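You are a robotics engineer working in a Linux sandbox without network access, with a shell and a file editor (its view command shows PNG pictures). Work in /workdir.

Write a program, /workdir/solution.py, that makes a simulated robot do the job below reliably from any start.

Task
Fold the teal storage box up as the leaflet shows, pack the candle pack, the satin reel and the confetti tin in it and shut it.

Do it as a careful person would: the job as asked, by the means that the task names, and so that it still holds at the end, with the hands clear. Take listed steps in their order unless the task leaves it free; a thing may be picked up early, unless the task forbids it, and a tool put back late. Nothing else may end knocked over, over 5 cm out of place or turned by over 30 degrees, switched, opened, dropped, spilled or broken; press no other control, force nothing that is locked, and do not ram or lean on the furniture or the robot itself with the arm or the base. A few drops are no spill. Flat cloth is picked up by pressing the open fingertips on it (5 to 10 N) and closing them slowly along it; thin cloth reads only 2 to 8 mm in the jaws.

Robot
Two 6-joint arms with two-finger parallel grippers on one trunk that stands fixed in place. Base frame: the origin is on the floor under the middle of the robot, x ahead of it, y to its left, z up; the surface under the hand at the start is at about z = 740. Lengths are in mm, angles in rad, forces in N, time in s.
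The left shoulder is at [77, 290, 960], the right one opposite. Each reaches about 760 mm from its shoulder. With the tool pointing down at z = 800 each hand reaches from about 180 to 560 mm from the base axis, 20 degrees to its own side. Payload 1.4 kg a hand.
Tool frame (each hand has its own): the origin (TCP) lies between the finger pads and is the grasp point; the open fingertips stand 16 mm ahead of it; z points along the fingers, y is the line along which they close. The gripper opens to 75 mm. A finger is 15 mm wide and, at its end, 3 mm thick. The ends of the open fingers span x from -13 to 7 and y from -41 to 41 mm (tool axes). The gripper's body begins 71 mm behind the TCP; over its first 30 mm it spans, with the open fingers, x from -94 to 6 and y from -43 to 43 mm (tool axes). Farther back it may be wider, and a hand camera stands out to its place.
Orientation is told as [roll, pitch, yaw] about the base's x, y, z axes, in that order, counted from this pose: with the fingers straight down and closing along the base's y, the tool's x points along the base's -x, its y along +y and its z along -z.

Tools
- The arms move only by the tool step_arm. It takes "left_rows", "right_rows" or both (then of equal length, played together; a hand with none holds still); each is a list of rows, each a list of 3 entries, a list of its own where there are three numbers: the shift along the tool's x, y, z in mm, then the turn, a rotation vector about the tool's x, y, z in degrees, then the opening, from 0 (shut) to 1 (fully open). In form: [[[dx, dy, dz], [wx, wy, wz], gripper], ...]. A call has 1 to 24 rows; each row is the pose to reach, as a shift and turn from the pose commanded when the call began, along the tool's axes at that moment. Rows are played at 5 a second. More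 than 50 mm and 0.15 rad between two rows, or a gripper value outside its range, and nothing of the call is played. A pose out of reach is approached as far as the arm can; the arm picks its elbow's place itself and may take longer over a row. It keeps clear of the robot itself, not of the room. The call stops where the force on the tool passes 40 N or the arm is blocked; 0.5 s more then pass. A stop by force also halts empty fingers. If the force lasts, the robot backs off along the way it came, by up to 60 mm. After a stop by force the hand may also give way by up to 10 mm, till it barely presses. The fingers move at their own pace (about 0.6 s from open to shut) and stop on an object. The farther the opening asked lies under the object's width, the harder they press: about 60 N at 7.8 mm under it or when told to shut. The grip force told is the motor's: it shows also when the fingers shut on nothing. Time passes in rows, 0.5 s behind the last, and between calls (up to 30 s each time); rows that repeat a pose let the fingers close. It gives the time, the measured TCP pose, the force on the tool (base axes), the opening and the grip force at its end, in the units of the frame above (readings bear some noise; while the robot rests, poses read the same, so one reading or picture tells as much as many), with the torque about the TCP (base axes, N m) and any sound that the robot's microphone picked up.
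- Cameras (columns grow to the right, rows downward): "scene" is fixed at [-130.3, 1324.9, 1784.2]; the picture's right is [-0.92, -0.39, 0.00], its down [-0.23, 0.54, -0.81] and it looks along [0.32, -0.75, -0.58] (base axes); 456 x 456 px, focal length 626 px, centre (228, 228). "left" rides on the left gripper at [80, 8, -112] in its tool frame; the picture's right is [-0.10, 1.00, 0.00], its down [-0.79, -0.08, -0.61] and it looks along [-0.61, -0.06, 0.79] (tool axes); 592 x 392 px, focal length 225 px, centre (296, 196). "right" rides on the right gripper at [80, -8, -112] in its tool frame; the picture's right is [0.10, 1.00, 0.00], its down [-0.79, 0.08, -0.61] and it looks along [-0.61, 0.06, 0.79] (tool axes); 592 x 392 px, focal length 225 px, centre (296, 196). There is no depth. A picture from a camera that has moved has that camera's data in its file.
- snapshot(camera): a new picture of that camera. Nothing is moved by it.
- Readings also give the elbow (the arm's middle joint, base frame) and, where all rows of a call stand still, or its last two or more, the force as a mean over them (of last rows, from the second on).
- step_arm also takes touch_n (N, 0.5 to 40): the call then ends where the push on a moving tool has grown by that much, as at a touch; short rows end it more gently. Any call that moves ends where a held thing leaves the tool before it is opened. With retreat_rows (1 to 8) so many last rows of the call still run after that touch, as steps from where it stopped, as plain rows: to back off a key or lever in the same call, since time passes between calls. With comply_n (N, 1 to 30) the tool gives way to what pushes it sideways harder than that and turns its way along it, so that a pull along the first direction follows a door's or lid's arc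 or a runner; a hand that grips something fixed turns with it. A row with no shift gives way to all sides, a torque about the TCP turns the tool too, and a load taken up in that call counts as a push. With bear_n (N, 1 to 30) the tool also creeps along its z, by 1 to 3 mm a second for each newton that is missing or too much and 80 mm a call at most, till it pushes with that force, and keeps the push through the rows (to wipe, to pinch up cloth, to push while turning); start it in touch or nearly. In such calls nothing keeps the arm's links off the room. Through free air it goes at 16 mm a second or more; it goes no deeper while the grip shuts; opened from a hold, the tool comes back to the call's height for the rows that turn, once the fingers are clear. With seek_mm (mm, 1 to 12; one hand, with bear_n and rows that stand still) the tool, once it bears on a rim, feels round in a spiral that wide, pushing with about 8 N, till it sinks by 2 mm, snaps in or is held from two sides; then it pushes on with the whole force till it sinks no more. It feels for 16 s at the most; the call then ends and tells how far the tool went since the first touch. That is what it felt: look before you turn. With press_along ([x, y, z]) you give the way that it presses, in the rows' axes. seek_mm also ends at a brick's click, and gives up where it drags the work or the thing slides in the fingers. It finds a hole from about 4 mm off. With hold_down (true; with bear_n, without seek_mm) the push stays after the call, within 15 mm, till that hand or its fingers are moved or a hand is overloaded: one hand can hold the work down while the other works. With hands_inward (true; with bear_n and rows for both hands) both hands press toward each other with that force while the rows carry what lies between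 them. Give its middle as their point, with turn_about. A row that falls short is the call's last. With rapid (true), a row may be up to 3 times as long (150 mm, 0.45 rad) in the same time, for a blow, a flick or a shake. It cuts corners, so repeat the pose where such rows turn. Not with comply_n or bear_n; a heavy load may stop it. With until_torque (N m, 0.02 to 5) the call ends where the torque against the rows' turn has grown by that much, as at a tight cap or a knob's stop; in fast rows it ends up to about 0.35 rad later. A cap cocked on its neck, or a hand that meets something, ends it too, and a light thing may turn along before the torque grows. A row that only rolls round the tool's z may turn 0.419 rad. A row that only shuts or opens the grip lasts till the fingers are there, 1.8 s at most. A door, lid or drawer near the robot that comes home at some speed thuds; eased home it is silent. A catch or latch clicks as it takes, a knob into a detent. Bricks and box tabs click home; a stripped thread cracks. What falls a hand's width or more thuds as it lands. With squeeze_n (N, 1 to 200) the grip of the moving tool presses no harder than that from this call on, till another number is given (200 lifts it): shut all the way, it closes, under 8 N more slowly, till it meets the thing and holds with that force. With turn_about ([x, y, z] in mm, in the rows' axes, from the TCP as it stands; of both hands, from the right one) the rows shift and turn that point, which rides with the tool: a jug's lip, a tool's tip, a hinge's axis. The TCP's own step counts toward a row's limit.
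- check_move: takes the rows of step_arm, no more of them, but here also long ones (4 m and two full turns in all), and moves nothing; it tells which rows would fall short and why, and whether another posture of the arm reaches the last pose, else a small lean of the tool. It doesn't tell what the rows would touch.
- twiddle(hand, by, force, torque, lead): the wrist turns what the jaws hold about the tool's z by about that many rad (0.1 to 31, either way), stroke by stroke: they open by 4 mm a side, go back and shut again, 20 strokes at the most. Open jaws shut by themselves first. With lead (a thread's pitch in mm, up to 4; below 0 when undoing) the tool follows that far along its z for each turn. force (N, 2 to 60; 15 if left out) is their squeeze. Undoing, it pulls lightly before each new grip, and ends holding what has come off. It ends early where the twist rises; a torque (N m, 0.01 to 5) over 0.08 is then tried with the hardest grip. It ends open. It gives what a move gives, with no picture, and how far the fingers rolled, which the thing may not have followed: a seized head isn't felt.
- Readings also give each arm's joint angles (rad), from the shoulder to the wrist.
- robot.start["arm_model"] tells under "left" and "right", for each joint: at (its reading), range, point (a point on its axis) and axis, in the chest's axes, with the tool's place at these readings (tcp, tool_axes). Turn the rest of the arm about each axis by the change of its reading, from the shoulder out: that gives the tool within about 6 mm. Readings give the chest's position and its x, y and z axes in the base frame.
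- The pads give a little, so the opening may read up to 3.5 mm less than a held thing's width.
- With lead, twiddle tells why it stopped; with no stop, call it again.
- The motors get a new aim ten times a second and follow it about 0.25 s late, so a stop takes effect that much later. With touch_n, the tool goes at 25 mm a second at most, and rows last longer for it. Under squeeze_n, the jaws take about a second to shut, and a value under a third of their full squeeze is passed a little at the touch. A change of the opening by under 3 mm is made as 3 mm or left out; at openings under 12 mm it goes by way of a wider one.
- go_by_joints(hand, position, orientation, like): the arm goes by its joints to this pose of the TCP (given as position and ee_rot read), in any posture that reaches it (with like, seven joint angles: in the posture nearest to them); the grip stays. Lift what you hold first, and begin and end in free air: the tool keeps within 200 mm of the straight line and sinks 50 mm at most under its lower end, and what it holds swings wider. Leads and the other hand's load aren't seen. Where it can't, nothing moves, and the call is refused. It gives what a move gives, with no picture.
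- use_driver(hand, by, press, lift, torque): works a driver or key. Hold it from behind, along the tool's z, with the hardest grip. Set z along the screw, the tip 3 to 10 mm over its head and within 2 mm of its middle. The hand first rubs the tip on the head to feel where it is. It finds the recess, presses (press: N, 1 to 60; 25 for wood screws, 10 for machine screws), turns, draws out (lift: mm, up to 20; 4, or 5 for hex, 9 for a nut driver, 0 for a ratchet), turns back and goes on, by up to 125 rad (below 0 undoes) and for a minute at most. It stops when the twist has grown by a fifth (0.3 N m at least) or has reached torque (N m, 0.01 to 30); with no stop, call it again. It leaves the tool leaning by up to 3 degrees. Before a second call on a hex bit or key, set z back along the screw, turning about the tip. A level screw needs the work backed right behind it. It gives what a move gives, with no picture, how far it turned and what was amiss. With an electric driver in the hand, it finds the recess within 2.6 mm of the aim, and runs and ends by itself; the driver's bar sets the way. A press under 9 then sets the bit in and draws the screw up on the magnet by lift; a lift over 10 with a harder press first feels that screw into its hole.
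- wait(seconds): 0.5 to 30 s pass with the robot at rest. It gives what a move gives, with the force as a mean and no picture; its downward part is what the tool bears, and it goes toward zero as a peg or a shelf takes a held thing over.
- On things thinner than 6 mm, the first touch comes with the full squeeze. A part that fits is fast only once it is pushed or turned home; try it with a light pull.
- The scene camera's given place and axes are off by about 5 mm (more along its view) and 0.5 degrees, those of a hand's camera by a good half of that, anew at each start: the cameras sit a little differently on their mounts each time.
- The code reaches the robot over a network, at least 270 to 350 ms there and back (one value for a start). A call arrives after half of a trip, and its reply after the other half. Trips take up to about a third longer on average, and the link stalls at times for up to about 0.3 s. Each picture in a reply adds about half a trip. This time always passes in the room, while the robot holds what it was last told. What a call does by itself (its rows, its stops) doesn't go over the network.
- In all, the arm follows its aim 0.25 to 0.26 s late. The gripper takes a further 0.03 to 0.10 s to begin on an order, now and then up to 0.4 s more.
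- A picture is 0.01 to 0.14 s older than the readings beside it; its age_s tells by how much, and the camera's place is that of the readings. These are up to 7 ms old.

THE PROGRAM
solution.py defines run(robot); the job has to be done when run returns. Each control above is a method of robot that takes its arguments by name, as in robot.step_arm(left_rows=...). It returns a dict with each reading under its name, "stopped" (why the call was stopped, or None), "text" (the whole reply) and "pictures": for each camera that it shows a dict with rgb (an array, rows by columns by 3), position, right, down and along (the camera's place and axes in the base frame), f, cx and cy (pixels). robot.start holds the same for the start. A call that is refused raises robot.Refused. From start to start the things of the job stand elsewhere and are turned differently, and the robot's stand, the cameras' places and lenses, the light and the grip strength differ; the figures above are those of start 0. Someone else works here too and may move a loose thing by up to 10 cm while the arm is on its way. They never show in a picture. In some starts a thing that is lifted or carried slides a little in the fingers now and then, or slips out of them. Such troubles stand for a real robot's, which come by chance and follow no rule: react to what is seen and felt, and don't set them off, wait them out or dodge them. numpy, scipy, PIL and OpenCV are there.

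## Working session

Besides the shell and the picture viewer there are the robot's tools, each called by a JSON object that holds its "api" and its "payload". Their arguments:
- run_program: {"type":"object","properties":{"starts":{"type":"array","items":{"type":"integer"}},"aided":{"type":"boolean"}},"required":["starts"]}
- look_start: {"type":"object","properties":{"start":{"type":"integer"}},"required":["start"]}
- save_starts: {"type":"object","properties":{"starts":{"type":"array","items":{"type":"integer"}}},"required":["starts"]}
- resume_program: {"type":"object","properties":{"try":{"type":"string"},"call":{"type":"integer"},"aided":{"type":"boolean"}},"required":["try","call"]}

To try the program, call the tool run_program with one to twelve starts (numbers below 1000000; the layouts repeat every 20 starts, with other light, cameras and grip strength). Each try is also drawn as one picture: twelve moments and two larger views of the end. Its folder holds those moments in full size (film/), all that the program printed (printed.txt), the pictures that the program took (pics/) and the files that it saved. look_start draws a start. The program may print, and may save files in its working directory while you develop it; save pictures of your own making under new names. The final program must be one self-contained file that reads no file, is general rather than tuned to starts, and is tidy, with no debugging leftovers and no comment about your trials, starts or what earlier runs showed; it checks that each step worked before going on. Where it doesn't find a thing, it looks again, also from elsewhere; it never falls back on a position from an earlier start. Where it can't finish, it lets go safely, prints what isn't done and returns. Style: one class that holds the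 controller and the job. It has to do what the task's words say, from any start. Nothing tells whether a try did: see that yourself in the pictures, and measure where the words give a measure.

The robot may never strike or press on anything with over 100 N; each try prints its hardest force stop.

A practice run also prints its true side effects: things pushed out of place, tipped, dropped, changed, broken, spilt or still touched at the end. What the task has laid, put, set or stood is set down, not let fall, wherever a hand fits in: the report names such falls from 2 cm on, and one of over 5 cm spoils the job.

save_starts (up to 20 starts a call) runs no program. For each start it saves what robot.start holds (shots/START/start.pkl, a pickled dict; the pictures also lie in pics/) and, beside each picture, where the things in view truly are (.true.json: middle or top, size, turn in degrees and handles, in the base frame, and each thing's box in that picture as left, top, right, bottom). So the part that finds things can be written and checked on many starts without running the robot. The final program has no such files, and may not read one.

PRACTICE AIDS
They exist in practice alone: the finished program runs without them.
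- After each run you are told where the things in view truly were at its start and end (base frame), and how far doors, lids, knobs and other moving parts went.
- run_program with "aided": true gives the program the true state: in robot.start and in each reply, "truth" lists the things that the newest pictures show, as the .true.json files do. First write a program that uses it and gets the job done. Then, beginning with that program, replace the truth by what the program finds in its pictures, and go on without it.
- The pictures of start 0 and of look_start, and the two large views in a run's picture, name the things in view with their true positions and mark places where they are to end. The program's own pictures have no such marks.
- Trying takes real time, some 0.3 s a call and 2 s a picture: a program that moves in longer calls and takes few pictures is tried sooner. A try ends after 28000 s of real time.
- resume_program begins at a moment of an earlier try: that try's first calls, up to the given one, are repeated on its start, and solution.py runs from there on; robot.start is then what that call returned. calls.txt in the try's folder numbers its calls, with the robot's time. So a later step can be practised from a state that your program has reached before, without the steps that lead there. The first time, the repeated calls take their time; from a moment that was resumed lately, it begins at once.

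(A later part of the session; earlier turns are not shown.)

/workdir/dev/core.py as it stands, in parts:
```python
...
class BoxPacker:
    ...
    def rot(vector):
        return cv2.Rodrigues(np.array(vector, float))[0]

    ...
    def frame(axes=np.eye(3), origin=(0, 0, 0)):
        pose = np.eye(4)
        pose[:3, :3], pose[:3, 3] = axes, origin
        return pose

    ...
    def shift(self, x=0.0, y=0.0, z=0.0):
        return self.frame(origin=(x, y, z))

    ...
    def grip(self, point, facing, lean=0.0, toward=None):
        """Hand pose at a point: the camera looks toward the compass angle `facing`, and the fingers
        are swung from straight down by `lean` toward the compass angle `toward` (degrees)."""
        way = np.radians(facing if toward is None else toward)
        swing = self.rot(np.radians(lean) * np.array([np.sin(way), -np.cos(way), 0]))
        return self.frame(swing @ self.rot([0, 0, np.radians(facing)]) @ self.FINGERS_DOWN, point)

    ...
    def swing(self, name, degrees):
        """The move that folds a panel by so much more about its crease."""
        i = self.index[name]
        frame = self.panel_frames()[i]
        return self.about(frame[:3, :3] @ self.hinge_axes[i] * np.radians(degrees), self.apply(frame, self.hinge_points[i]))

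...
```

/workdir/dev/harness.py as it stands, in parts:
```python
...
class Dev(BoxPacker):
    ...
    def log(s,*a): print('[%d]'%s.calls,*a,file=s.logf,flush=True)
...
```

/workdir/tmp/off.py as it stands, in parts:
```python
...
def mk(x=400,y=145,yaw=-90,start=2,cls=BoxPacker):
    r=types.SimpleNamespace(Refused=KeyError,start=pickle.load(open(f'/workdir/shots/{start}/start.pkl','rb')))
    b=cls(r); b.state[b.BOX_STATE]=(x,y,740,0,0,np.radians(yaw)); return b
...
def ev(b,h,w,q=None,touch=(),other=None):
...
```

{"api": "run_program", "payload": {"starts": [0,4,11], "aided": true}}

```text
start 0: the program ran to its end; ended at 545 s after 296 calls; force stops 0; side effects: none; picture: runs/077_start0/film.png
truly, at the start (base frame, mm): teal storage box middle [388.0, 138.0, 741.0], turned -102.0 degrees; candle pack middle [543.0, -152.0, 753.0], turned -80.0 degrees; teal storage box inside top [392.0, 137.0, 743.0], turned -102.0 degrees; satin reel middle [448.0, -162.0, 754.0], turned -93.0 degrees; confetti tin middle [369.0, -172.0, 754.0], turned -73.0 degrees; parts tray middle [463.0, -161.0, 745.0], turned -83.0 degrees; teal storage box front wall middle [303.0, 156.0, 741.0], turned to 0.0 degrees (shut 90.0, open 0.0); teal storage box right inner wall middle [347.0, -49.0, 741.0], turned to 0.0 degrees (shut 90.0, open 0.0); teal storage box right front ear middle [280.0, 44.0, 741.0], turned to -0.0 degrees (shut 90.0, open 0.0); teal storage box right wall top middle [354.0, -17.0, 741.0], turned to 0.0 degrees (shut 90.0, open 0.0); teal storage box right outer wall middle [361.0, 16.0, 741.0], turned to -0.0 degrees (shut 90.0, open 0.0); teal storage box left front ear middle [329.0, 268.0, 741.0], turned to -0.0 degrees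 (shut 90.0, open 0.0); teal storage box right back ear middle [447.0, 7.0, 741.0], turned to 0.0 degrees (shut 90.0, open 0.0); teal storage box back wall middle [473.0, 119.0, 741.0], turned to -0.0 degrees (shut 90.0, open 0.0); teal storage box left outer wall middle [414.0, 259.0, 741.0], turned to -0.0 degrees (shut 90.0, open 0.0); teal storage box left wall top middle [421.0, 292.0, 741.0], turned to 0.0 degrees (shut 90.0, open 0.0)
truly, at the end (base frame, mm): teal storage box left wall top middle [388.0, 135.0, 803.0], turned to 80.2 degrees (shut 90.0, open 0.0); parts tray middle [463.0, -161.0, 745.0], turned -83.0 degrees; teal storage box left outer wall middle [388.0, 139.0, 772.0], turned to 89.6 degrees (shut 90.0, open 0.0); teal storage box left inner wall middle [388.0, 132.0, 774.0], turned to 99.0 degrees (shut 90.0, open 0.0); teal storage box right wall top middle [394.0, -45.0, 803.0], turned to 79.9 degrees (shut 90.0, open 0.0); teal storage box right outer wall middle [394.0, -48.0, 772.0], turned to 89.6 degrees (shut 90.0, open 0.0); teal storage box right inner wall middle [394.0, -41.0, 774.0], turned to 99.3 degrees (shut 90.0, open 0.0); teal storage box lid middle [391.0, 45.0, 800.0], turned to 91.2 degrees (shut 90.0, open 0.0); teal storage box front wall middle [334.0, 43.0, 772.0], turned to 89.2 degrees (shut 90.0, open 0.0); dusting rag middle [779.0, -235.0, 752.0], its own corners [[701.0, -207.0, 745.0], [701.0, -272.0, 741.0], [839.0, -344.0, 741.0], [894.0, -219.0, 742.0]], 32% lying open
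truly, parts that move: teal storage box front wall turns from 90 (shut) to 0 (open) degrees: 0 at the start, 0 to 117.5 on the way, 89.2 at the end; teal storage box right inner wall turns from 90 (shut) to 0 (open) degrees: 0 at the start, 0 to 108.4 on the way, 99.3 at the end; teal storage box right front ear turns from 90 (shut) to 0 (open) degrees: -0 at the start, -0 to 158.3 on the way, 89.5 at the end; teal storage box right wall top turns from 90 (shut) to 0 (open) degrees: 0 at the start, 0 to 98.8 on the way, 79.9 at the end; teal storage box right outer wall turns from 90 (shut) to 0 (open) degrees: -0 at the start, -0.1 to 90.4 on the way, 89.6 at the end; teal storage box left front ear turns from 90 (shut) to 0 (open) degrees: -0 at the start, -0 to 162.5 on the way, 89.5 at the end; teal storage box right back ear turns from 90 (shut) to 0 (open) degrees: 0 at the start, -8.3 to 151.7 on the way, 89.5 at the end; teal storage box back wall turns from 90 (shut) to 0 (open) degrees: -0 at the start, -0.1 to 91.3 on the way, 91.2 at the end
The box is folded, packed and shut.

start 4: the program ran to its end; ended at 75 s after 37 calls; force stops 0; side effects: box right side is still touched; picture: runs/077_start4/film.png
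truly, at the start (base frame, mm): teal storage box middle [423.0, 131.0, 741.0], turned -117.0 degrees; candle pack middle [539.0, -184.0, 753.0], turned -81.0 degrees; teal storage box inside top [427.0, 129.0, 743.0], turned -117.0 degrees; satin reel middle [445.0, -193.0, 754.0], turned -94.0 degrees; confetti tin middle [365.0, -201.0, 754.0], turned -74.0 degrees; teal storage box right inner wall middle [335.0, -39.0, 741.0], turned to 0.0 degrees (shut 90.0, open 0.0); teal storage box right front ear middle [294.0, 68.0, 741.0], turned to -0.0 degrees (shut 90.0, open 0.0); teal storage box right wall top middle [351.0, -10.0, 741.0], turned to 0.0 degrees (shut 90.0, open 0.0); teal storage box front wall middle [346.0, 170.0, 741.0], turned to 0.0 degrees (shut 90.0, open 0.0); teal storage box right outer wall middle [366.0, 20.0, 741.0], turned to -0.0 degrees (shut 90.0, open 0.0); parts tray middle [460.0, -192.0, 745.0], turned -84.0 degrees; teal storage box right back ear middle [447.0, -11.0, 741.0], turned to 0.0 degrees (shut 90.0, open 0.0); teal storage box right lid wing middle [529.0, -42.0, 741.0], turned to 0.0 degrees (shut 90.0, open 0.0); teal storage box left front ear middle [400.0, 272.0, 741.0], turned to -0.0 degrees (shut 90.0, open 0.0); teal storage box back wall middle [501.0, 90.0, 741.0], turned to -0.0 degrees (shut 90.0, open 0.0); teal storage box left outer wall middle [480.0, 241.0, 741.0], turned to -0.0 degrees (shut 90.0, open 0.0)
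truly, at the end (base frame, mm): teal storage box middle [429.0, 130.0, 742.0], turned -120.0 degrees; candle pack middle [539.0, -184.0, 753.0], turned -81.0 degrees; teal storage box inside top [432.0, 128.0, 743.0], turned -120.0 degrees; satin reel middle [445.0, -193.0, 754.0], turned -94.0 degrees; teal storage box right wall top middle [351.0, -7.0, 741.0], turned to 1.2 degrees (shut 90.0, open 0.0); teal storage box right outer wall middle [367.0, 23.0, 741.0], turned to -0.1 degrees (shut 90.0, open 0.0); teal storage box right inner wall middle [334.0, -36.0, 742.0], turned to -0.0 degrees (shut 90.0, open 0.0); teal storage box front wall middle [354.0, 173.0, 747.0], turned to 10.9 degrees (shut 90.0, open 0.0); teal storage box right back ear middle [446.0, -12.0, 742.0], turned to 1.4 degrees (shut 90.0, open 0.0); teal storage box left front ear middle [412.0, 272.0, 747.0], turned to 0.1 degrees (shut 90.0, open 0.0); teal storage box right front ear middle [298.0, 73.0, 747.0], turned to 0.4 degrees (shut 90.0, open 0.0); teal storage box left outer wall middle [490.0, 238.0, 742.0], turned to 0.1 degrees (shut 90.0, open 0.0); teal storage box right lid wing middle [527.0, -46.0, 742.0], turned to 1.2 degrees (shut 90.0, open 0.0); teal storage box back wall middle [504.0, 87.0, 741.0], turned to 0.0 degrees (shut 90.0, open 0.0); teal storage box left wall top middle [507.0, 268.0, 742.0], turned to -0.1 degrees (shut 90.0, open 0.0); teal storage box left inner wall middle [523.0, 296.0, 742.0], turned to -0.1 degrees (shut 90.0, open 0.0)
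truly, parts that move: teal storage box right inner wall turns from 90 (shut) to 0 (open) degrees: 0 at the start, 0 to 0 on the way, -0 at the end; teal storage box right front ear turns from 90 (shut) to 0 (open) degrees: -0 at the start, -0 to 0.4 on the way, 0.4 at the end; teal storage box right wall top turns from 90 (shut) to 0 (open) degrees: 0 at the start, 0 to 1.2 on the way, 1.2 at the end; teal storage box front wall turns from 90 (shut) to 0 (open) degrees: 0 at the start, 0 to 10.9 on the way, 10.9 at the end; teal storage box right outer wall turns from 90 (shut) to 0 (open) degrees: -0 at the start, -0.1 to 0.2 on the way, -0.1 at the end; teal storage box right back ear turns from 90 (shut) to 0 (open) degrees: 0 at the start, 0 to 1.4 on the way, 1.4 at the end; teal storage box right lid wing turns from 90 (shut) to 0 (open) degrees: 0 at the start, 0 to 1.2 on the way, 1.2 at the end; teal storage box left front ear turns from 90 (shut) to 0 (open) degrees: -0 at the start, -0 to 0.1 on the way, 0.1 at the end

start 11: the program ran to its end; ended at 42 s after 25 calls; force stops 1, the hardest at 40 N; side effects: none; picture: runs/077_start11/film.png
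truly, at the start (base frame, mm): teal storage box middle [378.0, 137.0, 741.0], turned -60.0 degrees; candle pack middle [542.0, -170.0, 753.0], turned -91.0 degrees; teal storage box inside top [381.0, 139.0, 743.0], turned -60.0 degrees; satin reel middle [447.0, -164.0, 754.0], turned -104.0 degrees; confetti tin middle [367.0, -159.0, 754.0], turned -84.0 degrees; teal storage box front wall middle [303.0, 93.0, 741.0], turned to 0.0 degrees (shut 90.0, open 0.0); parts tray middle [462.0, -165.0, 745.0], turned -94.0 degrees; teal storage box right front ear middle [362.0, -6.0, 741.0], turned to -0.0 degrees (shut 90.0, open 0.0); teal storage box left front ear middle [246.0, 193.0, 741.0], turned to -0.0 degrees (shut 90.0, open 0.0); teal storage box right outer wall middle [440.0, 29.0, 741.0], turned to -0.0 degrees (shut 90.0, open 0.0); teal storage box left outer wall middle [316.0, 244.0, 741.0], turned to -0.0 degrees (shut 90.0, open 0.0); teal storage box back wall middle [453.0, 180.0, 741.0], turned to -0.0 degrees (shut 90.0, open 0.0); teal storage box right wall top middle [457.0, 0.0, 741.0], turned to 0.0 degrees (shut 90.0, open 0.0); teal storage box right inner wall middle [474.0, -29.0, 741.0], turned to 0.0 degrees (shut 90.0, open 0.0); teal storage box left wall top middle [299.0, 273.0, 741.0], turned to 0.0 degrees (shut 90.0, open 0.0); teal storage box right back ear middle [510.0, 80.0, 741.0], turned to 0.0 degrees (shut 90.0, open 0.0)
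truly, at the end (base frame, mm): teal storage box middle [375.0, 135.0, 742.0], turned -60.0 degrees; candle pack middle [542.0, -170.0, 753.0], turned -91.0 degrees; teal storage box inside top [379.0, 137.0, 743.0], turned -60.0 degrees; satin reel middle [447.0, -164.0, 754.0], turned -104.0 degrees; confetti tin middle [367.0, -159.0, 754.0], turned -84.0 degrees; teal storage box front wall middle [300.0, 91.0, 742.0], turned to 0.3 degrees (shut 90.0, open 0.0); teal storage box left front ear middle [244.0, 191.0, 742.0], turned to 0.0 degrees (shut 90.0, open 0.0); teal storage box left outer wall middle [313.0, 242.0, 742.0], turned to 0.3 degrees (shut 90.0, open 0.0); teal storage box left wall top middle [296.0, 271.0, 742.0], turned to 0.0 degrees (shut 90.0, open 0.0); teal storage box left inner wall middle [279.0, 300.0, 742.0], turned to 0.0 degrees (shut 90.0, open 0.0); teal storage box right front ear middle [359.0, -7.0, 742.0], turned to 0.0 degrees (shut 90.0, open 0.0); parts tray middle [462.0, -165.0, 745.0], turned -94.0 degrees; teal storage box left back ear middle [392.0, 277.0, 742.0], turned to 0.0 degrees (shut 90.0, open 0.0); teal storage box back wall middle [451.0, 179.0, 742.0], turned to -0.0 degrees (shut 90.0, open 0.0); teal storage box right outer wall middle [438.0, 28.0, 742.0], turned to 0.1 degrees (shut 90.0, open 0.0); teal storage box right inner wall middle [471.0, -30.0, 742.0], turned to -0.0 degrees (shut 90.0, open 0.0)
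truly, parts that move: teal storage box front wall turns from 90 (shut) to 0 (open) degrees: 0 at the start, 0 to 0.3 on the way, 0.3 at the end; teal storage box right front ear turns from 90 (shut) to 0 (open) degrees: -0 at the start, -0 to -0 on the way, 0 at the end; teal storage box left front ear turns from 90 (shut) to 0 (open) degrees: -0 at the start, -0 to -0 on the way, 0 at the end; teal storage box right outer wall turns from 90 (shut) to 0 (open) degrees: -0 at the start, -0 to 0.1 on the way, 0.1 at the end; teal storage box left outer wall turns from 90 (shut) to 0 (open) degrees: -0 at the start, -0 to 0.3 on the way, 0.3 at the end; teal storage box back wall turns from 90 (shut) to 0 (open) degrees: -0 at the start, -0 to -0 on the way, -0 at the end; teal storage box right wall top turns from 90 (shut) to 0 (open) degrees: 0 at the start, 0 to 0 on the way, 0 at the end; teal storage box right inner wall turns from 90 (shut) to 0 (open) degrees: 0 at the start, 0 to 0 on the way, -0 at the end
```

```bash
cd /workdir; cat > S <<'E'
#!/bin/bash
# S run : outcome per start
n=$(basename $(ls -d /workdir/runs/${1}* | tail -1) | cut -d_ -f1); for d in /workdir/runs/${n}_*; do echo "$(basename $d): $(grep STEP $d/log.txt | cut -d' ' -f1 | tr -d '\n') $(grep STEP $d/log.txt | tail -1 | cut -d' ' -f3-)"; grep -E "FAIL|FINISHED|MOVED|Error|\] end|force|thud" $d/log.txt | cut -c1-200; done
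E
chmod +x S; ./S 0
```

```text
077_start0: [0][12][41][65][86][117][137][164][171][194][217][241][268][277][287] shut the lid
[296] FINISHED
[296] end 543.9 cpu 23
077_start11: [0][12] raise the front wall
[25] !! ['stops so far: 1, the hardest at 40 N', 'stopped in row 2 (left hand): the force on the tool passed its limit at 40 N (the readings are from after the ']
[25] FAIL a move fell short: stopped in row 2 (left hand): the force on the tool passed its limit at 40 N (the readings are from after the stop); the commanded pose is now the measured one ['raise_fro
[25] end 41.4 cpu 3
077_start4: [0][12] raise the front wall
[37] FAIL the left hand missed the front panel ['raise_front', 'scoop_front', 'grasp']
[37] end 75.3 cpu 4
```

View /workdir/runs/077_start0/film.png

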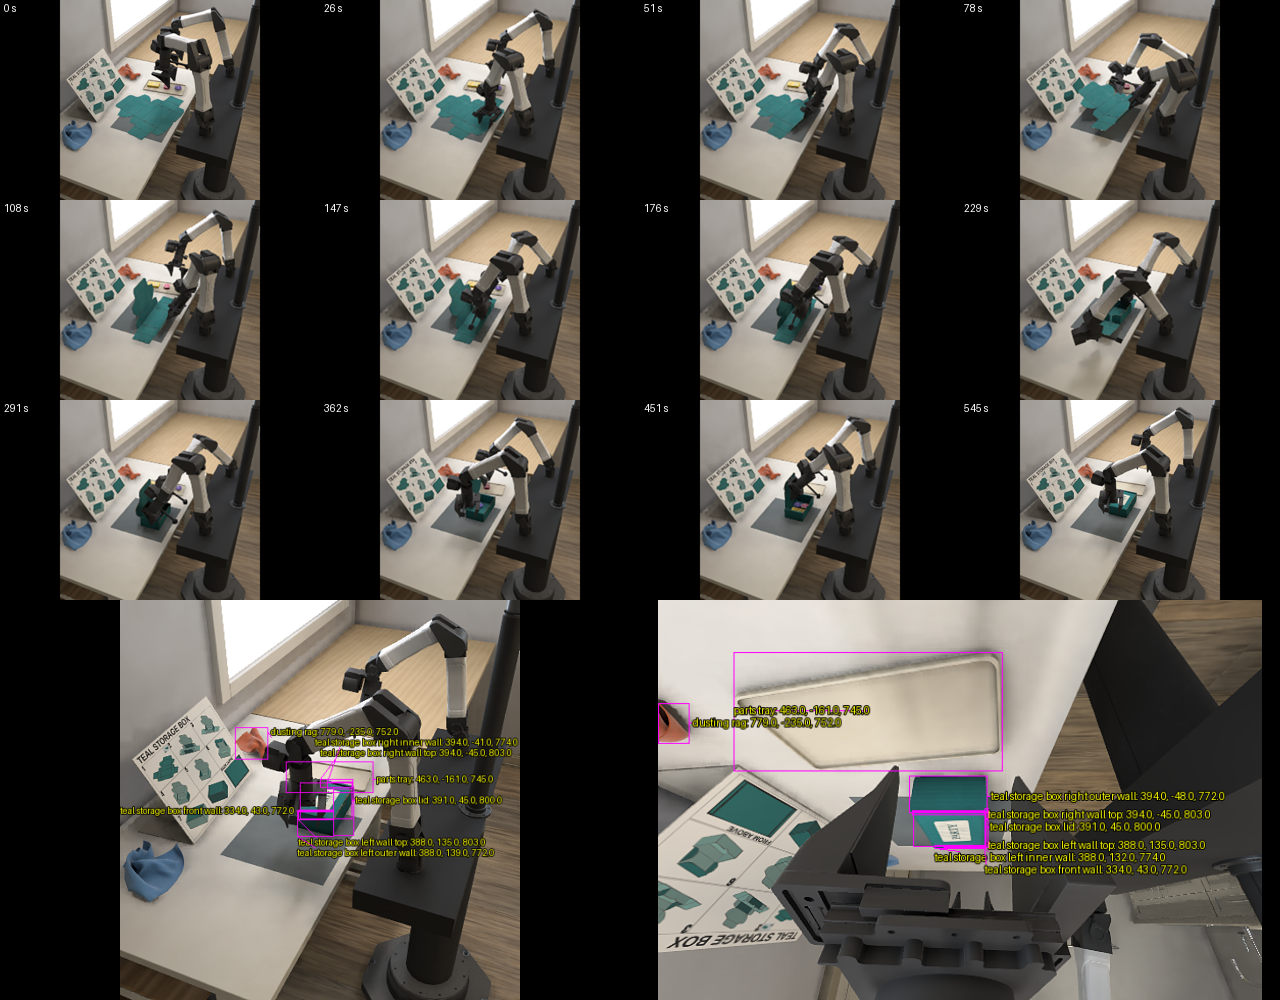

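```bash
cd /workdir; ls -l --time-style=full-iso runs/077_*/{log.txt,solution.py} | cut -c25-; cut -c1-150 runs/077_start11/log.txt | tail -n +8; cut -c1-150 runs/077_start4/log.txt | tail -n +8;  sed -n 8,32p runs/077_start0/log.txt | cut -c1-150
```

```text
 15277 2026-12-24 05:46:01.126228590 +0000 runs/077_start0/log.txt
 84678 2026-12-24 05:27:39.759641503 +0000 runs/077_start0/solution.py
  1694 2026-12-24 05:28:44.842275128 +0000 runs/077_start11/log.txt
 84678 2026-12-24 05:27:38.865561494 +0000 runs/077_start11/solution.py
  1943 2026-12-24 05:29:40.562272626 +0000 runs/077_start4/log.txt
 84678 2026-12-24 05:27:39.664510772 +0000 runs/077_start4/solution.py
[10]   home l -214,107,136 off 2,1,1 g75.0 | r 232,-146,131 off 0,2,1 g75.0
[12] survey LOOK l292/433 r224/338 m2  box 381,140 y-60 (-3-3-0 y-0)
[12] STEP raise the front wall
[13]   pinch_front l -56,-86,22 off -1,-1,-1 g75.0
[14] pinch_front LOOK l161/180 m2  box 381,140 y-60 (-3-3-0 y-0)
[15]   pinch_front l -56,-86,-2 off -1,-1,0 g75.0
[16]   pinch_front l -57,-85,-2 off -2,-3,-0 g73.8
[17] jaws l -57,-85,-2 off -2,-3,-0 g73.6
[18]   pinch_front l -57,-56,11 off -2,17,-18 g24.0
[19]   pinch_front l -56,-77,59 off -1,1,-1 g75.0
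[21] pinch_front LOOK l191/226 r215/329 m1  box 380,139 y-60 (-2-3+1 y-0)
[22]   pinch_front l -55,-86,23 off -0,-0,1 g75.0
[23] pinch_front LOOK l154/169 m1  box 380,139 y-60 (-2-3+1 y-0)
[24]   pinch_front l -56,-87,-2 off -1,-1,-0 g74.8
[25] !! ['stops so far: 1, the hardest at 40 N', 'stopped in row 2 (left hand): the force on the tool passed its limit at 40 N (the readings are from 
[25] FAIL a move fell short: stopped in row 2 (left hand): the force on the tool passed its limit at 40 N (the readings are from after the stop); the 
[25] end 41.4 cpu 3
[10]   home l -189,-157,135 off 0,-0,0 g75.0 | r 268,84,128 off 1,0,-2 g75.0
[12] survey LOOK l186/289 r332/490 m3  box 418,131 y-117 (+5-0-0 y+0)
[12] STEP raise the front wall
[13]   pinch_front l -54,-85,23 off 1,0,0 g75.0
[14] pinch_front LOOK l155/168 m1  box 418,131 y-117 (+5-0-0 y+0)
[15]   pinch_front l -54,-90,-3 off 1,-4,-1 g74.5
[16]   pinch_front l -53,-88,-4 off 2,-6,-2 g66.5
[17] jaws l -53,-88,-4 off 2,-6,-2 g66.5
[18]   pinch_front l -54,-76,13 off 1,6,-8 g47.7
[19]   pinch_front l -55,-85,60 off 0,0,0 g75.0
[21] pinch_front LOOK l188/220 r333/486 m1  box 416,132 y-117 (+5-0+1 y-0) F=10
[22]   pinch_front l -54,-85,24 off 1,0,0 g75.0
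[23] pinch_front LOOK l149/161 m1  box 416,132 y-117 (+5-0+1 y-0)
[24]   pinch_front l -54,-87,-0 off 1,-2,-0 g74.8
[25]   pinch_front l -54,-84,-0 off 1,-3,-0 g67.5
[26] jaws l -54,-84,-0 off 1,-3,-0 g67.3
[27]   pinch_front l -53,-72,12 off 2,6,-9 g35.5
[28]   pinch_front l -56,-81,60 off -1,-0,0 g75.0
[30] pinch_front LOOK l196/230 r339/487 m1  box 415,133 y-117 (+5-1+1 y-0)
[31]   pin r 150,20,20 off 0,0,-2 g0.0
[32]   pin r 150,20,6 off -0,0,4 g0.0
[33]   scoop_front l -40,-102,32 off 0,-2,-0 g65.2
[34] scoop_front LOOK l188/251 m1  box 415,133 y-117 (+5-1+1 y-0)
[35]   scoop_front l -42,-97,9 off -2,-0,1 g36.1
[36]   scoop_front l -43,-77,48 off -3,-2,0 g0.0
[37] jaws l -43,-77,48 off -3,-2,0 g0.0
[37] FAIL the left hand missed the front panel ['raise_front', 'scoop_front', 'grasp']
[37] end 75.3 cpu 4
[10]   home l -229,-76,135 off 0,0,-0 g75.0 | r 274,38,128 off 1,1,-2 g75.0
[12] survey LOOK l161/258 r333/479 m1  box 391,141 y-102 (-3-3-0 y-0)
[12] STEP raise the front wall
[13]   pinch_front l -54,-89,21 off 1,-3,-2 g75.0
[14] pinch_front LOOK l162/174 m1  box 391,141 y-102 (-3-3-0 y-0)
[15]   pinch_front l -55,-89,-2 off -0,-3,-0 g74.8
[16]   pinch_front l -56,-87,-2 off -1,-5,-1 g64.9
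[17] jaws l -56,-87,-2 off -1,-5,-1 g64.9
[18]   pinch_front l -53,-61,3 off 2,19,-19 g5.7
[19]   pinch_front l -55,-85,59 off 0,-0,-1 g75.0
[21] pinch_front LOOK l195/217 r328/476 m1  box 388,140 y-101 (-3-3+1 y-1) F=16
[22]   pin r 149,20,22 off -1,-0,0 g0.0
[23]   pin r 151,19,6 off 1,-1,4 g0.0
[24]   scoop_front l -40,-98,33 off -0,-1,0 g64.9
[25] scoop_front LOOK l223/238 m1  box 388,140 y-101 (-3-3+1 y-1)
[26]   scoop_front l -41,-96,8 off -1,-3,-1 g35.9
[27]   scoop_front l -45,-73,44 off -5,1,2 g3.1
[28] jaws l -45,-73,44 off -5,1,2 g3.1
[29]   scoop_front r 150,18,23 off 1,-3,-3 g0.0
[30]   home r 272,40,129 off -1,-0,-1 g74.8
[32] raise_front LOOK l230/258 r299/468 m2  box 395,140 y-103 (-4-3+1 y-0) F=63
[33]   reshape l -44,-65,51 off 1,14,0 g2.9
[35] hold_front LOOK l132/145 r248/363 m2  box 401,154 y-91 (-2-5+2 y-1) F=87
[36]   reshape l -41,-33,47 off 1,2,1 g2.6
[38] raise_front LOOK l86/90 r380/509 m1  box 401,153 y-91 (-2-4-0 y-1) F=116
```

```bash
cd /workdir/tmp; cat > s3.py <<'E'
from off import *
P=[(388,138,-102),(397,155,-90),(381,170,-90),(423,131,-117),(395,164,-108),(407,146,-119),(431,136,-61),(374,166,-97),(378,137,-60),(377,166,-67),(385,165,-100),(392,119,-91)]
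b=mk()
for p in P:
    b.state[b.BOX_STATE]=(p[0],p[1],740,0,0,np.radians(p[2])); o=[]
    for h,sd in(('left',-1),('right',1)):
        best=None
        for deg in range(70,24,-5):
            R=[]
            for lean in(-15,0,15,30,45):
                for x in(-40,0,40,70):
                    g=b.swing('front',deg-90)@b.grip((0,0,0),90+90*sd,lean); g[:3,3]=(x*sd,-120,3); g=g@b.shift(y=-sd*15)
                    r=ev(b,h,(g,30)); R.append((min(2*r['jm'][0]-r['miss'],r['plat'],r['table']+6),lean,x,r['jm'][1],int(r['jm'][0]),int(r['plat'])))
            if max(R)[0]>12: best=(deg,)+max(R)[1:]
            else: break
        o.append(best)
    print(p,o)
E
python3 s3.py
```

```text
(388, 138, -102) [(60, 0, 40, np.int64(3), 10, 21), (55, 15, -40, np.int64(2), 48, 15)]
(397, 155, -90) [(55, 15, 0, np.int64(3), 8, 15), (55, 15, 40, np.int64(5), 60, 15)]
(381, 170, -90) [(60, 0, -40, np.int64(3), 28, 13), (60, 0, 40, np.int64(4), 45, 13)]
(423, 131, -117) [(45, 30, 0, np.int64(6), 6, 36), (45, 15, -40, np.int64(3), 35, 19)]
(395, 164, -108) [(60, -15, 70, np.int64(3), 9, 23), (55, 30, -40, np.int64(2), 51, 16)]
(407, 146, -119) [(55, 30, -40, np.int64(3), 8, 15), (50, 30, -40, np.int64(3), 32, 22)]
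(431, 136, -61) [(30, 0, -40, np.int64(5), 28, 18), (35, 15, 70, np.int64(4), 26, 19)]
(374, 166, -97) [(65, -15, 70, np.int64(3), 16, 15), (60, 15, -40, np.int64(3), 45, 12)]
(378, 137, -60) [(55, -15, -40, np.int64(4), 27, 20), (40, 30, 70, np.int64(4), 22, 25)]
(377, 166, -67) [(55, -15, -40, np.int64(4), 41, 13), (45, 45, 70, np.int64(4), 23, 22)]
(385, 165, -100) [(60, 0, 40, np.int64(3), 6, 18), (55, 15, -40, np.int64(3), 35, 14)]
(392, 119, -91) [(60, 0, 70, np.int64(3), 16, 22), (60, 0, -40, np.int64(4), 34, 23)]
```

```bash
cd /workdir/tmp; cat > s4.py <<'E'
from off import *
P=[(388,138,-102),(397,155,-90),(381,170,-90),(423,131,-117),(395,164,-108),(407,146,-119),(431,136,-61),(374,166,-97),(378,137,-60),(405,121,-109),(409,139,-101),(392,119,-91)]
b=mk()
for p in P:
    b.state[b.BOX_STATE]=(p[0],p[1],740,0,0,np.radians(p[2])); o=[]
    for h,sd in(('left',-1),('right',1)):
      for x,lean in((55,0),(75,0),(55,-12),(55,15),(-55,0)):
        q=None;best=0
        for deg in range(0,80,3):
            g=b.frame(b.rot([-np.radians(deg),0,0]),(x*sd,-50,2))@b.grip((0,0,0),90+90*sd,lean)@b.shift(y=sd*33)
            r=ev(b,h,(g,66,(0,0,-18)),q); q=r['q']
            if r['miss']>1 or r['jm'][0]<1: break
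            best=deg
        o.append(best)
    print(p,o)
E
python3 s4.py
```

```text
(388, 138, -102) [42, 42, 42, 42, 39, 15, 24, 0, 42, 0]
(397, 155, -90) [42, 45, 42, 45, 39, 9, 15, 0, 27, 0]
(381, 170, -90) [45, 48, 45, 48, 42, 6, 12, 0, 27, 0]
(423, 131, -117) [36, 36, 39, 33, 36, 0, 21, 0, 51, 0]
(395, 164, -108) [42, 42, 42, 39, 39, 0, 12, 0, 39, 0]
(407, 146, -119) [39, 39, 42, 36, 39, 0, 21, 0, 57, 0]
(431, 136, -61) [48, 48, 39, 57, 33, 9, 9, 3, 12, 0]
(374, 166, -97) [45, 45, 45, 45, 42, 9, 18, 0, 36, 0]
(378, 137, -60) [57, 57, 48, 66, 45, 15, 18, 9, 21, 3]
(405, 121, -109) [39, 39, 39, 36, 36, 18, 27, 0, 48, 0]
(409, 139, -101) [39, 39, 39, 39, 36, 9, 18, 0, 36, 0]
(392, 119, -91) [42, 42, 39, 45, 36, 18, 24, 3, 36, 0]
```

```bash
cd /workdir; ./B "def pinch(P,sq):
    start=d.angle('front'); press=np.array([0,0,-P]); tilt=-2.5 if start<4 else 0
    inner=14-61*np.cos(np.radians(start))
    def rolled(degrees,gap,z=1.5): return d.grip((-55,inner,z),0,-degrees,90)@d.shift(y=-gap/2)
    def F(): return str(np.round(d.reading['left_contact_force']))+str(d.reading['left_gripper_force'])+' in %s '%(d.where('left')@d.shift(y=d.gap_now('left')/2))[1:3,3]+tilt_(d,'left')
    d.move(120,left=[(rolled(tilt,75,z),75) for z in (60,24)]); d.look('left')
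    d.move(30,left=[rolled(tilt,75,-1),(rolled(tilt,75,0),75,press*.6)]); d.log(F())
    d.move(30,3,left=(rolled(tilt,69,0),66,press*.6)); d.log(F())
    d.move(60,3,{'squeeze_n':sq},left=(rolled(tilt,68,0),0,press)); d.log(F())
    gap=d.gap_now('left'); inner=d.where('left')[1,3]+gap/2
    roll=max(a for a in range(12,50,2) if d.reachable('left',rolled(a+2,gap)))
    for a in np.linspace(0,roll,4)[1:]:
        d.move(45,left=(rolled(a,gap),0,press)); d.peek('left',tag='%d '%a+F())
    d.pause('left',20); d.peek('left',tag=F())
    d.move(50,0,{'squeeze_n':200},left=[(rolled(roll,gap+10,10),gap+10),(rolled(0.7*roll,60,16),75),rolled(0,60,60)])
    d.peek('left'); d.disturb(6); d.look('left','right')
tilt_=tilt
pinch(17.,6); pinch(15.,6)" 077_start4 12
```

```text
(no output)
```

{"api": "resume_program", "payload": {"try": "077_start4", "call": 12, "aided": true}}

```text
start 4: the program ran to its end; ended at 68 s after 34 calls; force stops 0; side effects: none; picture: runs/078_start4/film.png
truly, at the start (base frame, mm): teal storage box middle [423.0, 131.0, 741.0], turned -117.0 degrees; candle pack middle [539.0, -184.0, 753.0], turned -81.0 degrees; teal storage box inside top [427.0, 129.0, 743.0], turned -117.0 degrees; satin reel middle [445.0, -193.0, 754.0], turned -94.0 degrees; confetti tin middle [365.0, -201.0, 754.0], turned -74.0 degrees; teal storage box right inner wall middle [335.0, -39.0, 741.0], turned to 0.0 degrees (shut 90.0, open 0.0); teal storage box right front ear middle [294.0, 68.0, 741.0], turned to -0.0 degrees (shut 90.0, open 0.0); teal storage box right wall top middle [351.0, -10.0, 741.0], turned to 0.0 degrees (shut 90.0, open 0.0); teal storage box front wall middle [346.0, 170.0, 741.0], turned to 0.0 degrees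 (shut 90.0, open 0.0); teal storage box right outer wall middle [366.0, 20.0, 741.0], turned to -0.0 degrees (shut 90.0, open 0.0); parts tray middle [460.0, -192.0, 745.0], turned -84.0 degrees; teal storage box right back ear middle [447.0, -11.0, 741.0], turned to 0.0 degrees (shut 90.0, open 0.0); teal storage box right lid wing middle [529.0, -42.0, 741.0], turned to 0.0 degrees (shut 90.0, open 0.0); teal storage box left front ear middle [400.0, 272.0, 741.0], turned to -0.0 degrees (shut 90.0, open 0.0); teal storage box back wall middle [501.0, 90.0, 741.0], turned to -0.0 degrees (shut 90.0, open 0.0); teal storage box left outer wall middle [480.0, 241.0, 741.0], turned to -0.0 degrees (shut 90.0, open 0.0)
truly, at the end (base frame, mm): teal storage box middle [414.0, 136.0, 742.0], turned -116.0 degrees; candle pack middle [539.0, -184.0, 753.0], turned -81.0 degrees; teal storage box inside top [417.0, 134.0, 743.0], turned -116.0 degrees; satin reel middle [445.0, -193.0, 754.0], turned -94.0 degrees; confetti tin middle [365.0, -201.0, 754.0], turned -74.0 degrees; teal storage box front wall middle [336.0, 174.0, 746.0], turned to 8.1 degrees (shut 90.0, open 0.0); teal storage box left front ear middle [388.0, 276.0, 746.0], turned to 0.0 degrees (shut 90.0, open 0.0); teal storage box left outer wall middle [469.0, 247.0, 742.0], turned to 0.1 degrees (shut 90.0, open 0.0); teal storage box left wall top middle [484.0, 277.0, 742.0], turned to -0.0 degrees (shut 90.0, open 0.0); parts tray middle [460.0, -192.0, 745.0], turned -84.0 degrees; teal storage box left inner wall middle [499.0, 307.0, 742.0], turned to -0.0 degrees (shut 90.0, open 0.0); teal storage box right front ear middle [286.0, 71.0, 746.0], turned to 0.0 degrees (shut 90.0, open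 0.0); teal storage box right inner wall middle [329.0, -36.0, 742.0], turned to -0.0 degrees (shut 90.0, open 0.0); teal storage box back wall middle [492.0, 97.0, 742.0], turned to -0.1 degrees (shut 90.0, open 0.0); teal storage box left back ear middle [542.0, 200.0, 742.0], turned to 0.0 degrees (shut 90.0, open 0.0); teal storage box right wall top middle [344.0, -6.0, 742.0], turned to -0.0 degrees (shut 90.0, open 0.0)
truly, parts that move: teal storage box right inner wall turns from 90 (shut) to 0 (open) degrees: 0 at the start, 0 to 0 on the way, -0 at the end; teal storage box right front ear turns from 90 (shut) to 0 (open) degrees: -0 at the start, -0 to -0 on the way, 0 at the end; teal storage box right wall top turns from 90 (shut) to 0 (open) degrees: 0 at the start, 0 to 0 on the way, -0 at the end; teal storage box front wall turns from 90 (shut) to 0 (open) degrees: 0 at the start, 0 to 26 on the way, 8.1 at the end; teal storage box right outer wall turns from 90 (shut) to 0 (open) degrees: -0 at the start, -0 to 0.3 on the way, 0.1 at the end; teal storage box right back ear turns from 90 (shut) to 0 (open) degrees: 0 at the start, 0 to 0 on the way, 0 at the end; teal storage box right lid wing turns from 90 (shut) to 0 (open) degrees: 0 at the start, 0 to 0 on the way, 0 at the end; teal storage box left front ear turns from 90 (shut) to 0 (open) degrees: -0 at the start, -0 to -0 on the way, 0 at the end
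```

```bash
cd /workdir; N=70 ./L2 | grep -v "   pinch"
```

```text
/workdir/runs/078_start4
[14] pinch LOOK l151/166 m1  box 418,131 y-117 (+5-0-0 y+0)
[15] [-1.  1.  9.]0.0 in [-49.8   0.2] tilt 1.9 yaw 88.1
[16] [-4.  2. 13.]0.0 in [-54.3  -0.7] tilt 1.8 yaw 88.2
[17] [-4.  1. 20.]8.6 in [-55.3  -1.8] tilt 1.2 yaw 88.8
[19] 12 [-4.  1. 15.]6.2 in [-54.9  -0.8] tilt -12.2 yaw 77.8 box 422,131,741 y-117 t0 F=14 | l -53,-86,6 off 2,1,-3 g63.8
[21] 25 [ 1.  1. 14.]0.1 in [-56.6  -0.5] tilt -23.3 yaw 66.7 box 420,132,742 y-117 t0 F=2 | l -52,-75,8 off 3,9,-8 g40.4
[23] 38 [-2.  1. 10.]0.0 in [-62.3   0.6] tilt -33.5 yaw 56.5 box 417,134,742 y-117 t0 F=2 | l -53,-63,1 off 2,18,-20 g1.6
[25] [ 2. -0. 11.]39.0 in [-62.1  -0.2] tilt -33.1 yaw 56.9 box 417,134,742 y-117 t0 F=2 | l -53,-62,-0 off 2,18,-22 g0.0
[27]  box 417,134,742 y-117 t0 F=2 | l -55,-85,60 off 0,0,0 g74.5
[29] pinch LOOK l206/229 r345/483 m1  box 412,135 y-117 (+5-1+1 y-0)
[31] pinch LOOK l152/167 m1  box 412,135 y-117 (+5-1+1 y-0)
[32] [ 2. -1.  9.]0.1 in [-48.4   0. ] tilt 2.3 yaw 87.7
[33] [-4.  0. 12.]0.0 in [-52.6  -0.7] tilt 1.7 yaw 88.3
[34] [-2.  0. 18.]4.8 in [-54.7  -1.7] tilt 1.3 yaw 88.7
[36] 13 [-4.  2. 14.]6.4 in [-56.   -0.7] tilt -13.3 yaw 76.7 box 417,134,741 y-117 t0 F=17 | l -51,-86,6 off 4,0,-3 g61.2
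[38] 26 [-2.  1.  3.]0.0 in [-57.8   0.3] tilt -26.5 yaw 63.5 box 418,133,742 y-117 t0 F=8 | l -52,-83,13 off 3,0,-3 g57.0
[40] 40 [ 2. -2. 11.]0.0 in [-63.   1.] tilt -37.4 yaw 52.6 box 414,135,742 y-116 t0 F=8 | l -51,-69,6 off 4,10,-16 g16.3
[42] [-0.  0. 10.]39.2 in [-64.2   0.2] tilt -35.8 yaw 54.2 box 413,136,742 y-116 t0 F=8 | l -51,-64,0 off 4,15,-22 g0.0
[44]  box 414,136,742 y-116 t0 F=8 | l -55,-85,60 off 0,-0,0 g73.8
[46] pinch LOOK l191/229 r341/479 m1  box 409,136 y-116 (+5-0+1 y+0) F=8
[46] end 66.2 cpu 2
```

```bash
cd /workdir; sed -n '/^def experiment/,$p' solution.py | tail -n +2 | sed 's/^    //' | sed 's/^pinch(17.*/pinch(16.,10); pinch(16.,10)/; s/start<4 else 0/start<4 else -2/' > tmp/c.txt; ./B "$(cat tmp/c.txt)" 078_start4 46; for r in 030_start0 030_start11 030_start4 031_start0 032_start5; do echo $r $(grep -o "|T.*" runs/$r/log.txt | grep -o "F=[0-9]*" | tr '\n' ' '); done
```

```text
030_start0 F=1
030_start11 F=9 F=9 F=26
030_start4 F=3
031_start0 F=1
032_start5 F=11 F=11 F=19 F=48 F=86 F=115 F=64
```

{"api": "resume_program", "payload": {"try": "078_start4", "call": 46, "aided": true}}

```text
start 4: the program ran to its end; ended at 117 s after 34 calls; force stops 0; side effects: none; picture: runs/079_start4/film.png
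truly, at the start (base frame, mm): teal storage box middle [423.0, 131.0, 741.0], turned -117.0 degrees; candle pack middle [539.0, -184.0, 753.0], turned -81.0 degrees; teal storage box inside top [427.0, 129.0, 743.0], turned -117.0 degrees; satin reel middle [445.0, -193.0, 754.0], turned -94.0 degrees; confetti tin middle [365.0, -201.0, 754.0], turned -74.0 degrees; teal storage box right inner wall middle [335.0, -39.0, 741.0], turned to 0.0 degrees (shut 90.0, open 0.0); teal storage box right front ear middle [294.0, 68.0, 741.0], turned to -0.0 degrees (shut 90.0, open 0.0); teal storage box right wall top middle [351.0, -10.0, 741.0], turned to 0.0 degrees (shut 90.0, open 0.0); teal storage box front wall middle [346.0, 170.0, 741.0], turned to 0.0 degrees (shut 90.0, open 0.0); teal storage box right outer wall middle [366.0, 20.0, 741.0], turned to -0.0 degrees (shut 90.0, open 0.0); parts tray middle [460.0, -192.0, 745.0], turned -84.0 degrees; teal storage box right back ear middle [447.0, -11.0, 741.0], turned to 0.0 degrees (shut 90.0, open 0.0); teal storage box right lid wing middle [529.0, -42.0, 741.0], turned to 0.0 degrees (shut 90.0, open 0.0); teal storage box left front ear middle [400.0, 272.0, 741.0], turned to -0.0 degrees (shut 90.0, open 0.0); teal storage box back wall middle [501.0, 90.0, 741.0], turned to -0.0 degrees (shut 90.0, open 0.0); teal storage box left outer wall middle [480.0, 241.0, 741.0], turned to -0.0 degrees (shut 90.0, open 0.0)
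truly, at the end (base frame, mm): teal storage box middle [414.0, 135.0, 742.0], turned -116.0 degrees; candle pack middle [539.0, -184.0, 753.0], turned -81.0 degrees; teal storage box inside top [418.0, 133.0, 743.0], turned -116.0 degrees; satin reel middle [445.0, -193.0, 754.0], turned -94.0 degrees; confetti tin middle [365.0, -201.0, 754.0], turned -74.0 degrees; teal storage box front wall middle [354.0, 164.0, 770.0], turned to 69.7 degrees (shut 90.0, open 0.0); teal storage box left front ear middle [405.0, 267.0, 769.0], turned to -0.0 degrees (shut 90.0, open 0.0); teal storage box left outer wall middle [469.0, 246.0, 742.0], turned to 0.2 degrees (shut 90.0, open 0.0); teal storage box left wall top middle [483.0, 277.0, 742.0], turned to -0.1 degrees (shut 90.0, open 0.0); parts tray middle [460.0, -192.0, 745.0], turned -84.0 degrees; teal storage box left inner wall middle [498.0, 307.0, 742.0], turned to -0.1 degrees (shut 90.0, open 0.0); teal storage box right front ear middle [304.0, 61.0, 769.0], turned to -0.0 degrees (shut 90.0, open 0.0); teal storage box back wall middle [493.0, 97.0, 742.0], turned to -0.0 degrees (shut 90.0, open 0.0); teal storage box right inner wall middle [330.0, -37.0, 742.0], turned to -0.1 degrees (shut 90.0, open 0.0); teal storage box left back ear middle [542.0, 201.0, 742.0], turned to 0.2 degrees (shut 90.0, open 0.0); teal storage box right wall top middle [345.0, -7.0, 742.0], turned to -0.1 degrees (shut 90.0, open 0.0)
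truly, parts that move: teal storage box right inner wall turns from 90 (shut) to 0 (open) degrees: 0 at the start, -0.1 to 0 on the way, -0.1 at the end; teal storage box right front ear turns from 90 (shut) to 0 (open) degrees: -0 at the start, -0 to -0 on the way, -0 at the end; teal storage box right wall top turns from 90 (shut) to 0 (open) degrees: 0 at the start, -0.1 to 0 on the way, -0.1 at the end; teal storage box front wall turns from 90 (shut) to 0 (open) degrees: 0 at the start, 0 to 120.4 on the way, 69.7 at the end; teal storage box right outer wall turns from 90 (shut) to 0 (open) degrees: -0 at the start, -0 to 0.4 on the way, 0.1 at the end; teal storage box right back ear turns from 90 (shut) to 0 (open) degrees: 0 at the start, 0 to 0 on the way, 0 at the end; teal storage box right lid wing turns from 90 (shut) to 0 (open) degrees: 0 at the start, 0 to 0 on the way, 0 at the end; teal storage box left front ear turns from 90 (shut) to 0 (open) degrees: -0 at the start, -0 to -0 on the way, -0 at the end
```

```bash
cd /workdir; N=70 ./L2 | grep -v "   pinch"
```

```text
/workdir/runs/079_start4
[48] pinch LOOK l150/163 m1  box 409,136 y-116 (+5-0+1 y+0)
[49] [2. 0. 7.]0.0 in [-48.3  -0.2] tilt 1.7 yaw 88.3
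[50] [-4.  2. 12.]5.3 in [-51.5  -0.9] tilt 1.2 yaw 88.8
[51] [-2.  0. 18.]5.6 in [-54.1  -1.8] tilt 1.0 yaw 89.0
[53] 13 [-4.  3. 16.]13.7 in [-56.8  -0.9] tilt -13.2 yaw 76.8 box 414,135,741 y-116 t0 F=23 | l -52,-85,6 off 3,-0,-3 g58.6
[55] 26 [-5.  3. 16.]6.4 in [-57.3  -0.3] tilt -26.4 yaw 63.6 box 414,135,741 y-116 t0 F=36 | l -52,-83,12 off 3,-0,-3 g57.4
[57] 40 [-7.  2. 15.]6.8 in [-56.4  -0.2] tilt -40.2 yaw 49.8 box 414,135,741 y-116 t0 F=50 | l -52,-78,18 off 3,0,-4 g57.1
[59] [-4.  3. 16.]5.8 in [-56.3  -0.1] tilt -40.2 yaw 49.8 box 415,135,741 y-116 t0 F=50 | l -52,-78,18 off 3,1,-4 g57.1
[61]  box 416,135,742 y-116 t0 F=25 | l -54,-84,60 off 1,-0,0 g73.6
[63] pinch LOOK l142/208 r339/478 m2  box 411,136 y-116 (+5-1+1 y-0) F=26
[65] pinch LOOK l113/153 m1  box 411,135 y-116 (+5-0+1 y-0)
[66] [ 0.  1. 10.]0.1 in [-43.6  -0.2] tilt 1.7 yaw 88.3
[67] [-5.  2. 12.]4.8 in [-45.7  -0.9] tilt 1.5 yaw 88.5
[68] [-2.  2. 16.]6.7 in [-49.3  -1.8] tilt 1.7 yaw 88.3
[70] 12 [ 0. -1. 12.]3.9 in [-53.2  -0.5] tilt -11.8 yaw 78.2 box 416,134,741 y-116 t0 F=64 | l -52,-73,4 off 3,3,-4 g40.9
[72] 25 [ 1.  0. 12.]1.6 in [-55.6   0. ] tilt -23.0 yaw 67.0 box 416,134,741 y-116 t0 F=99 | l -52,-64,3 off 3,11,-10 g17.6
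[74] 38 [-7.  4. 12.]7.8 in [-57.2   0.2] tilt -34.3 yaw 55.7 box 414,135,741 y-116 t0 F=120 | l -52,-59,1 off 3,13,-17 g3.3
[76] [-4.  2. 13.]6.5 in [-56.8   0.3] tilt -34.2 yaw 55.8 box 414,135,741 y-116 t0 F=120 | l -52,-58,1 off 3,13,-17 g3.1
[78]  box 414,135,742 y-116 t0 F=69 | l -55,-78,60 off 0,1,-0 g74.5
[80] pinch LOOK l151/192 r331/477 m1  box 409,136 y-116 (+5-1+1 y-0) F=69
[80] end 115.0 cpu 3
```

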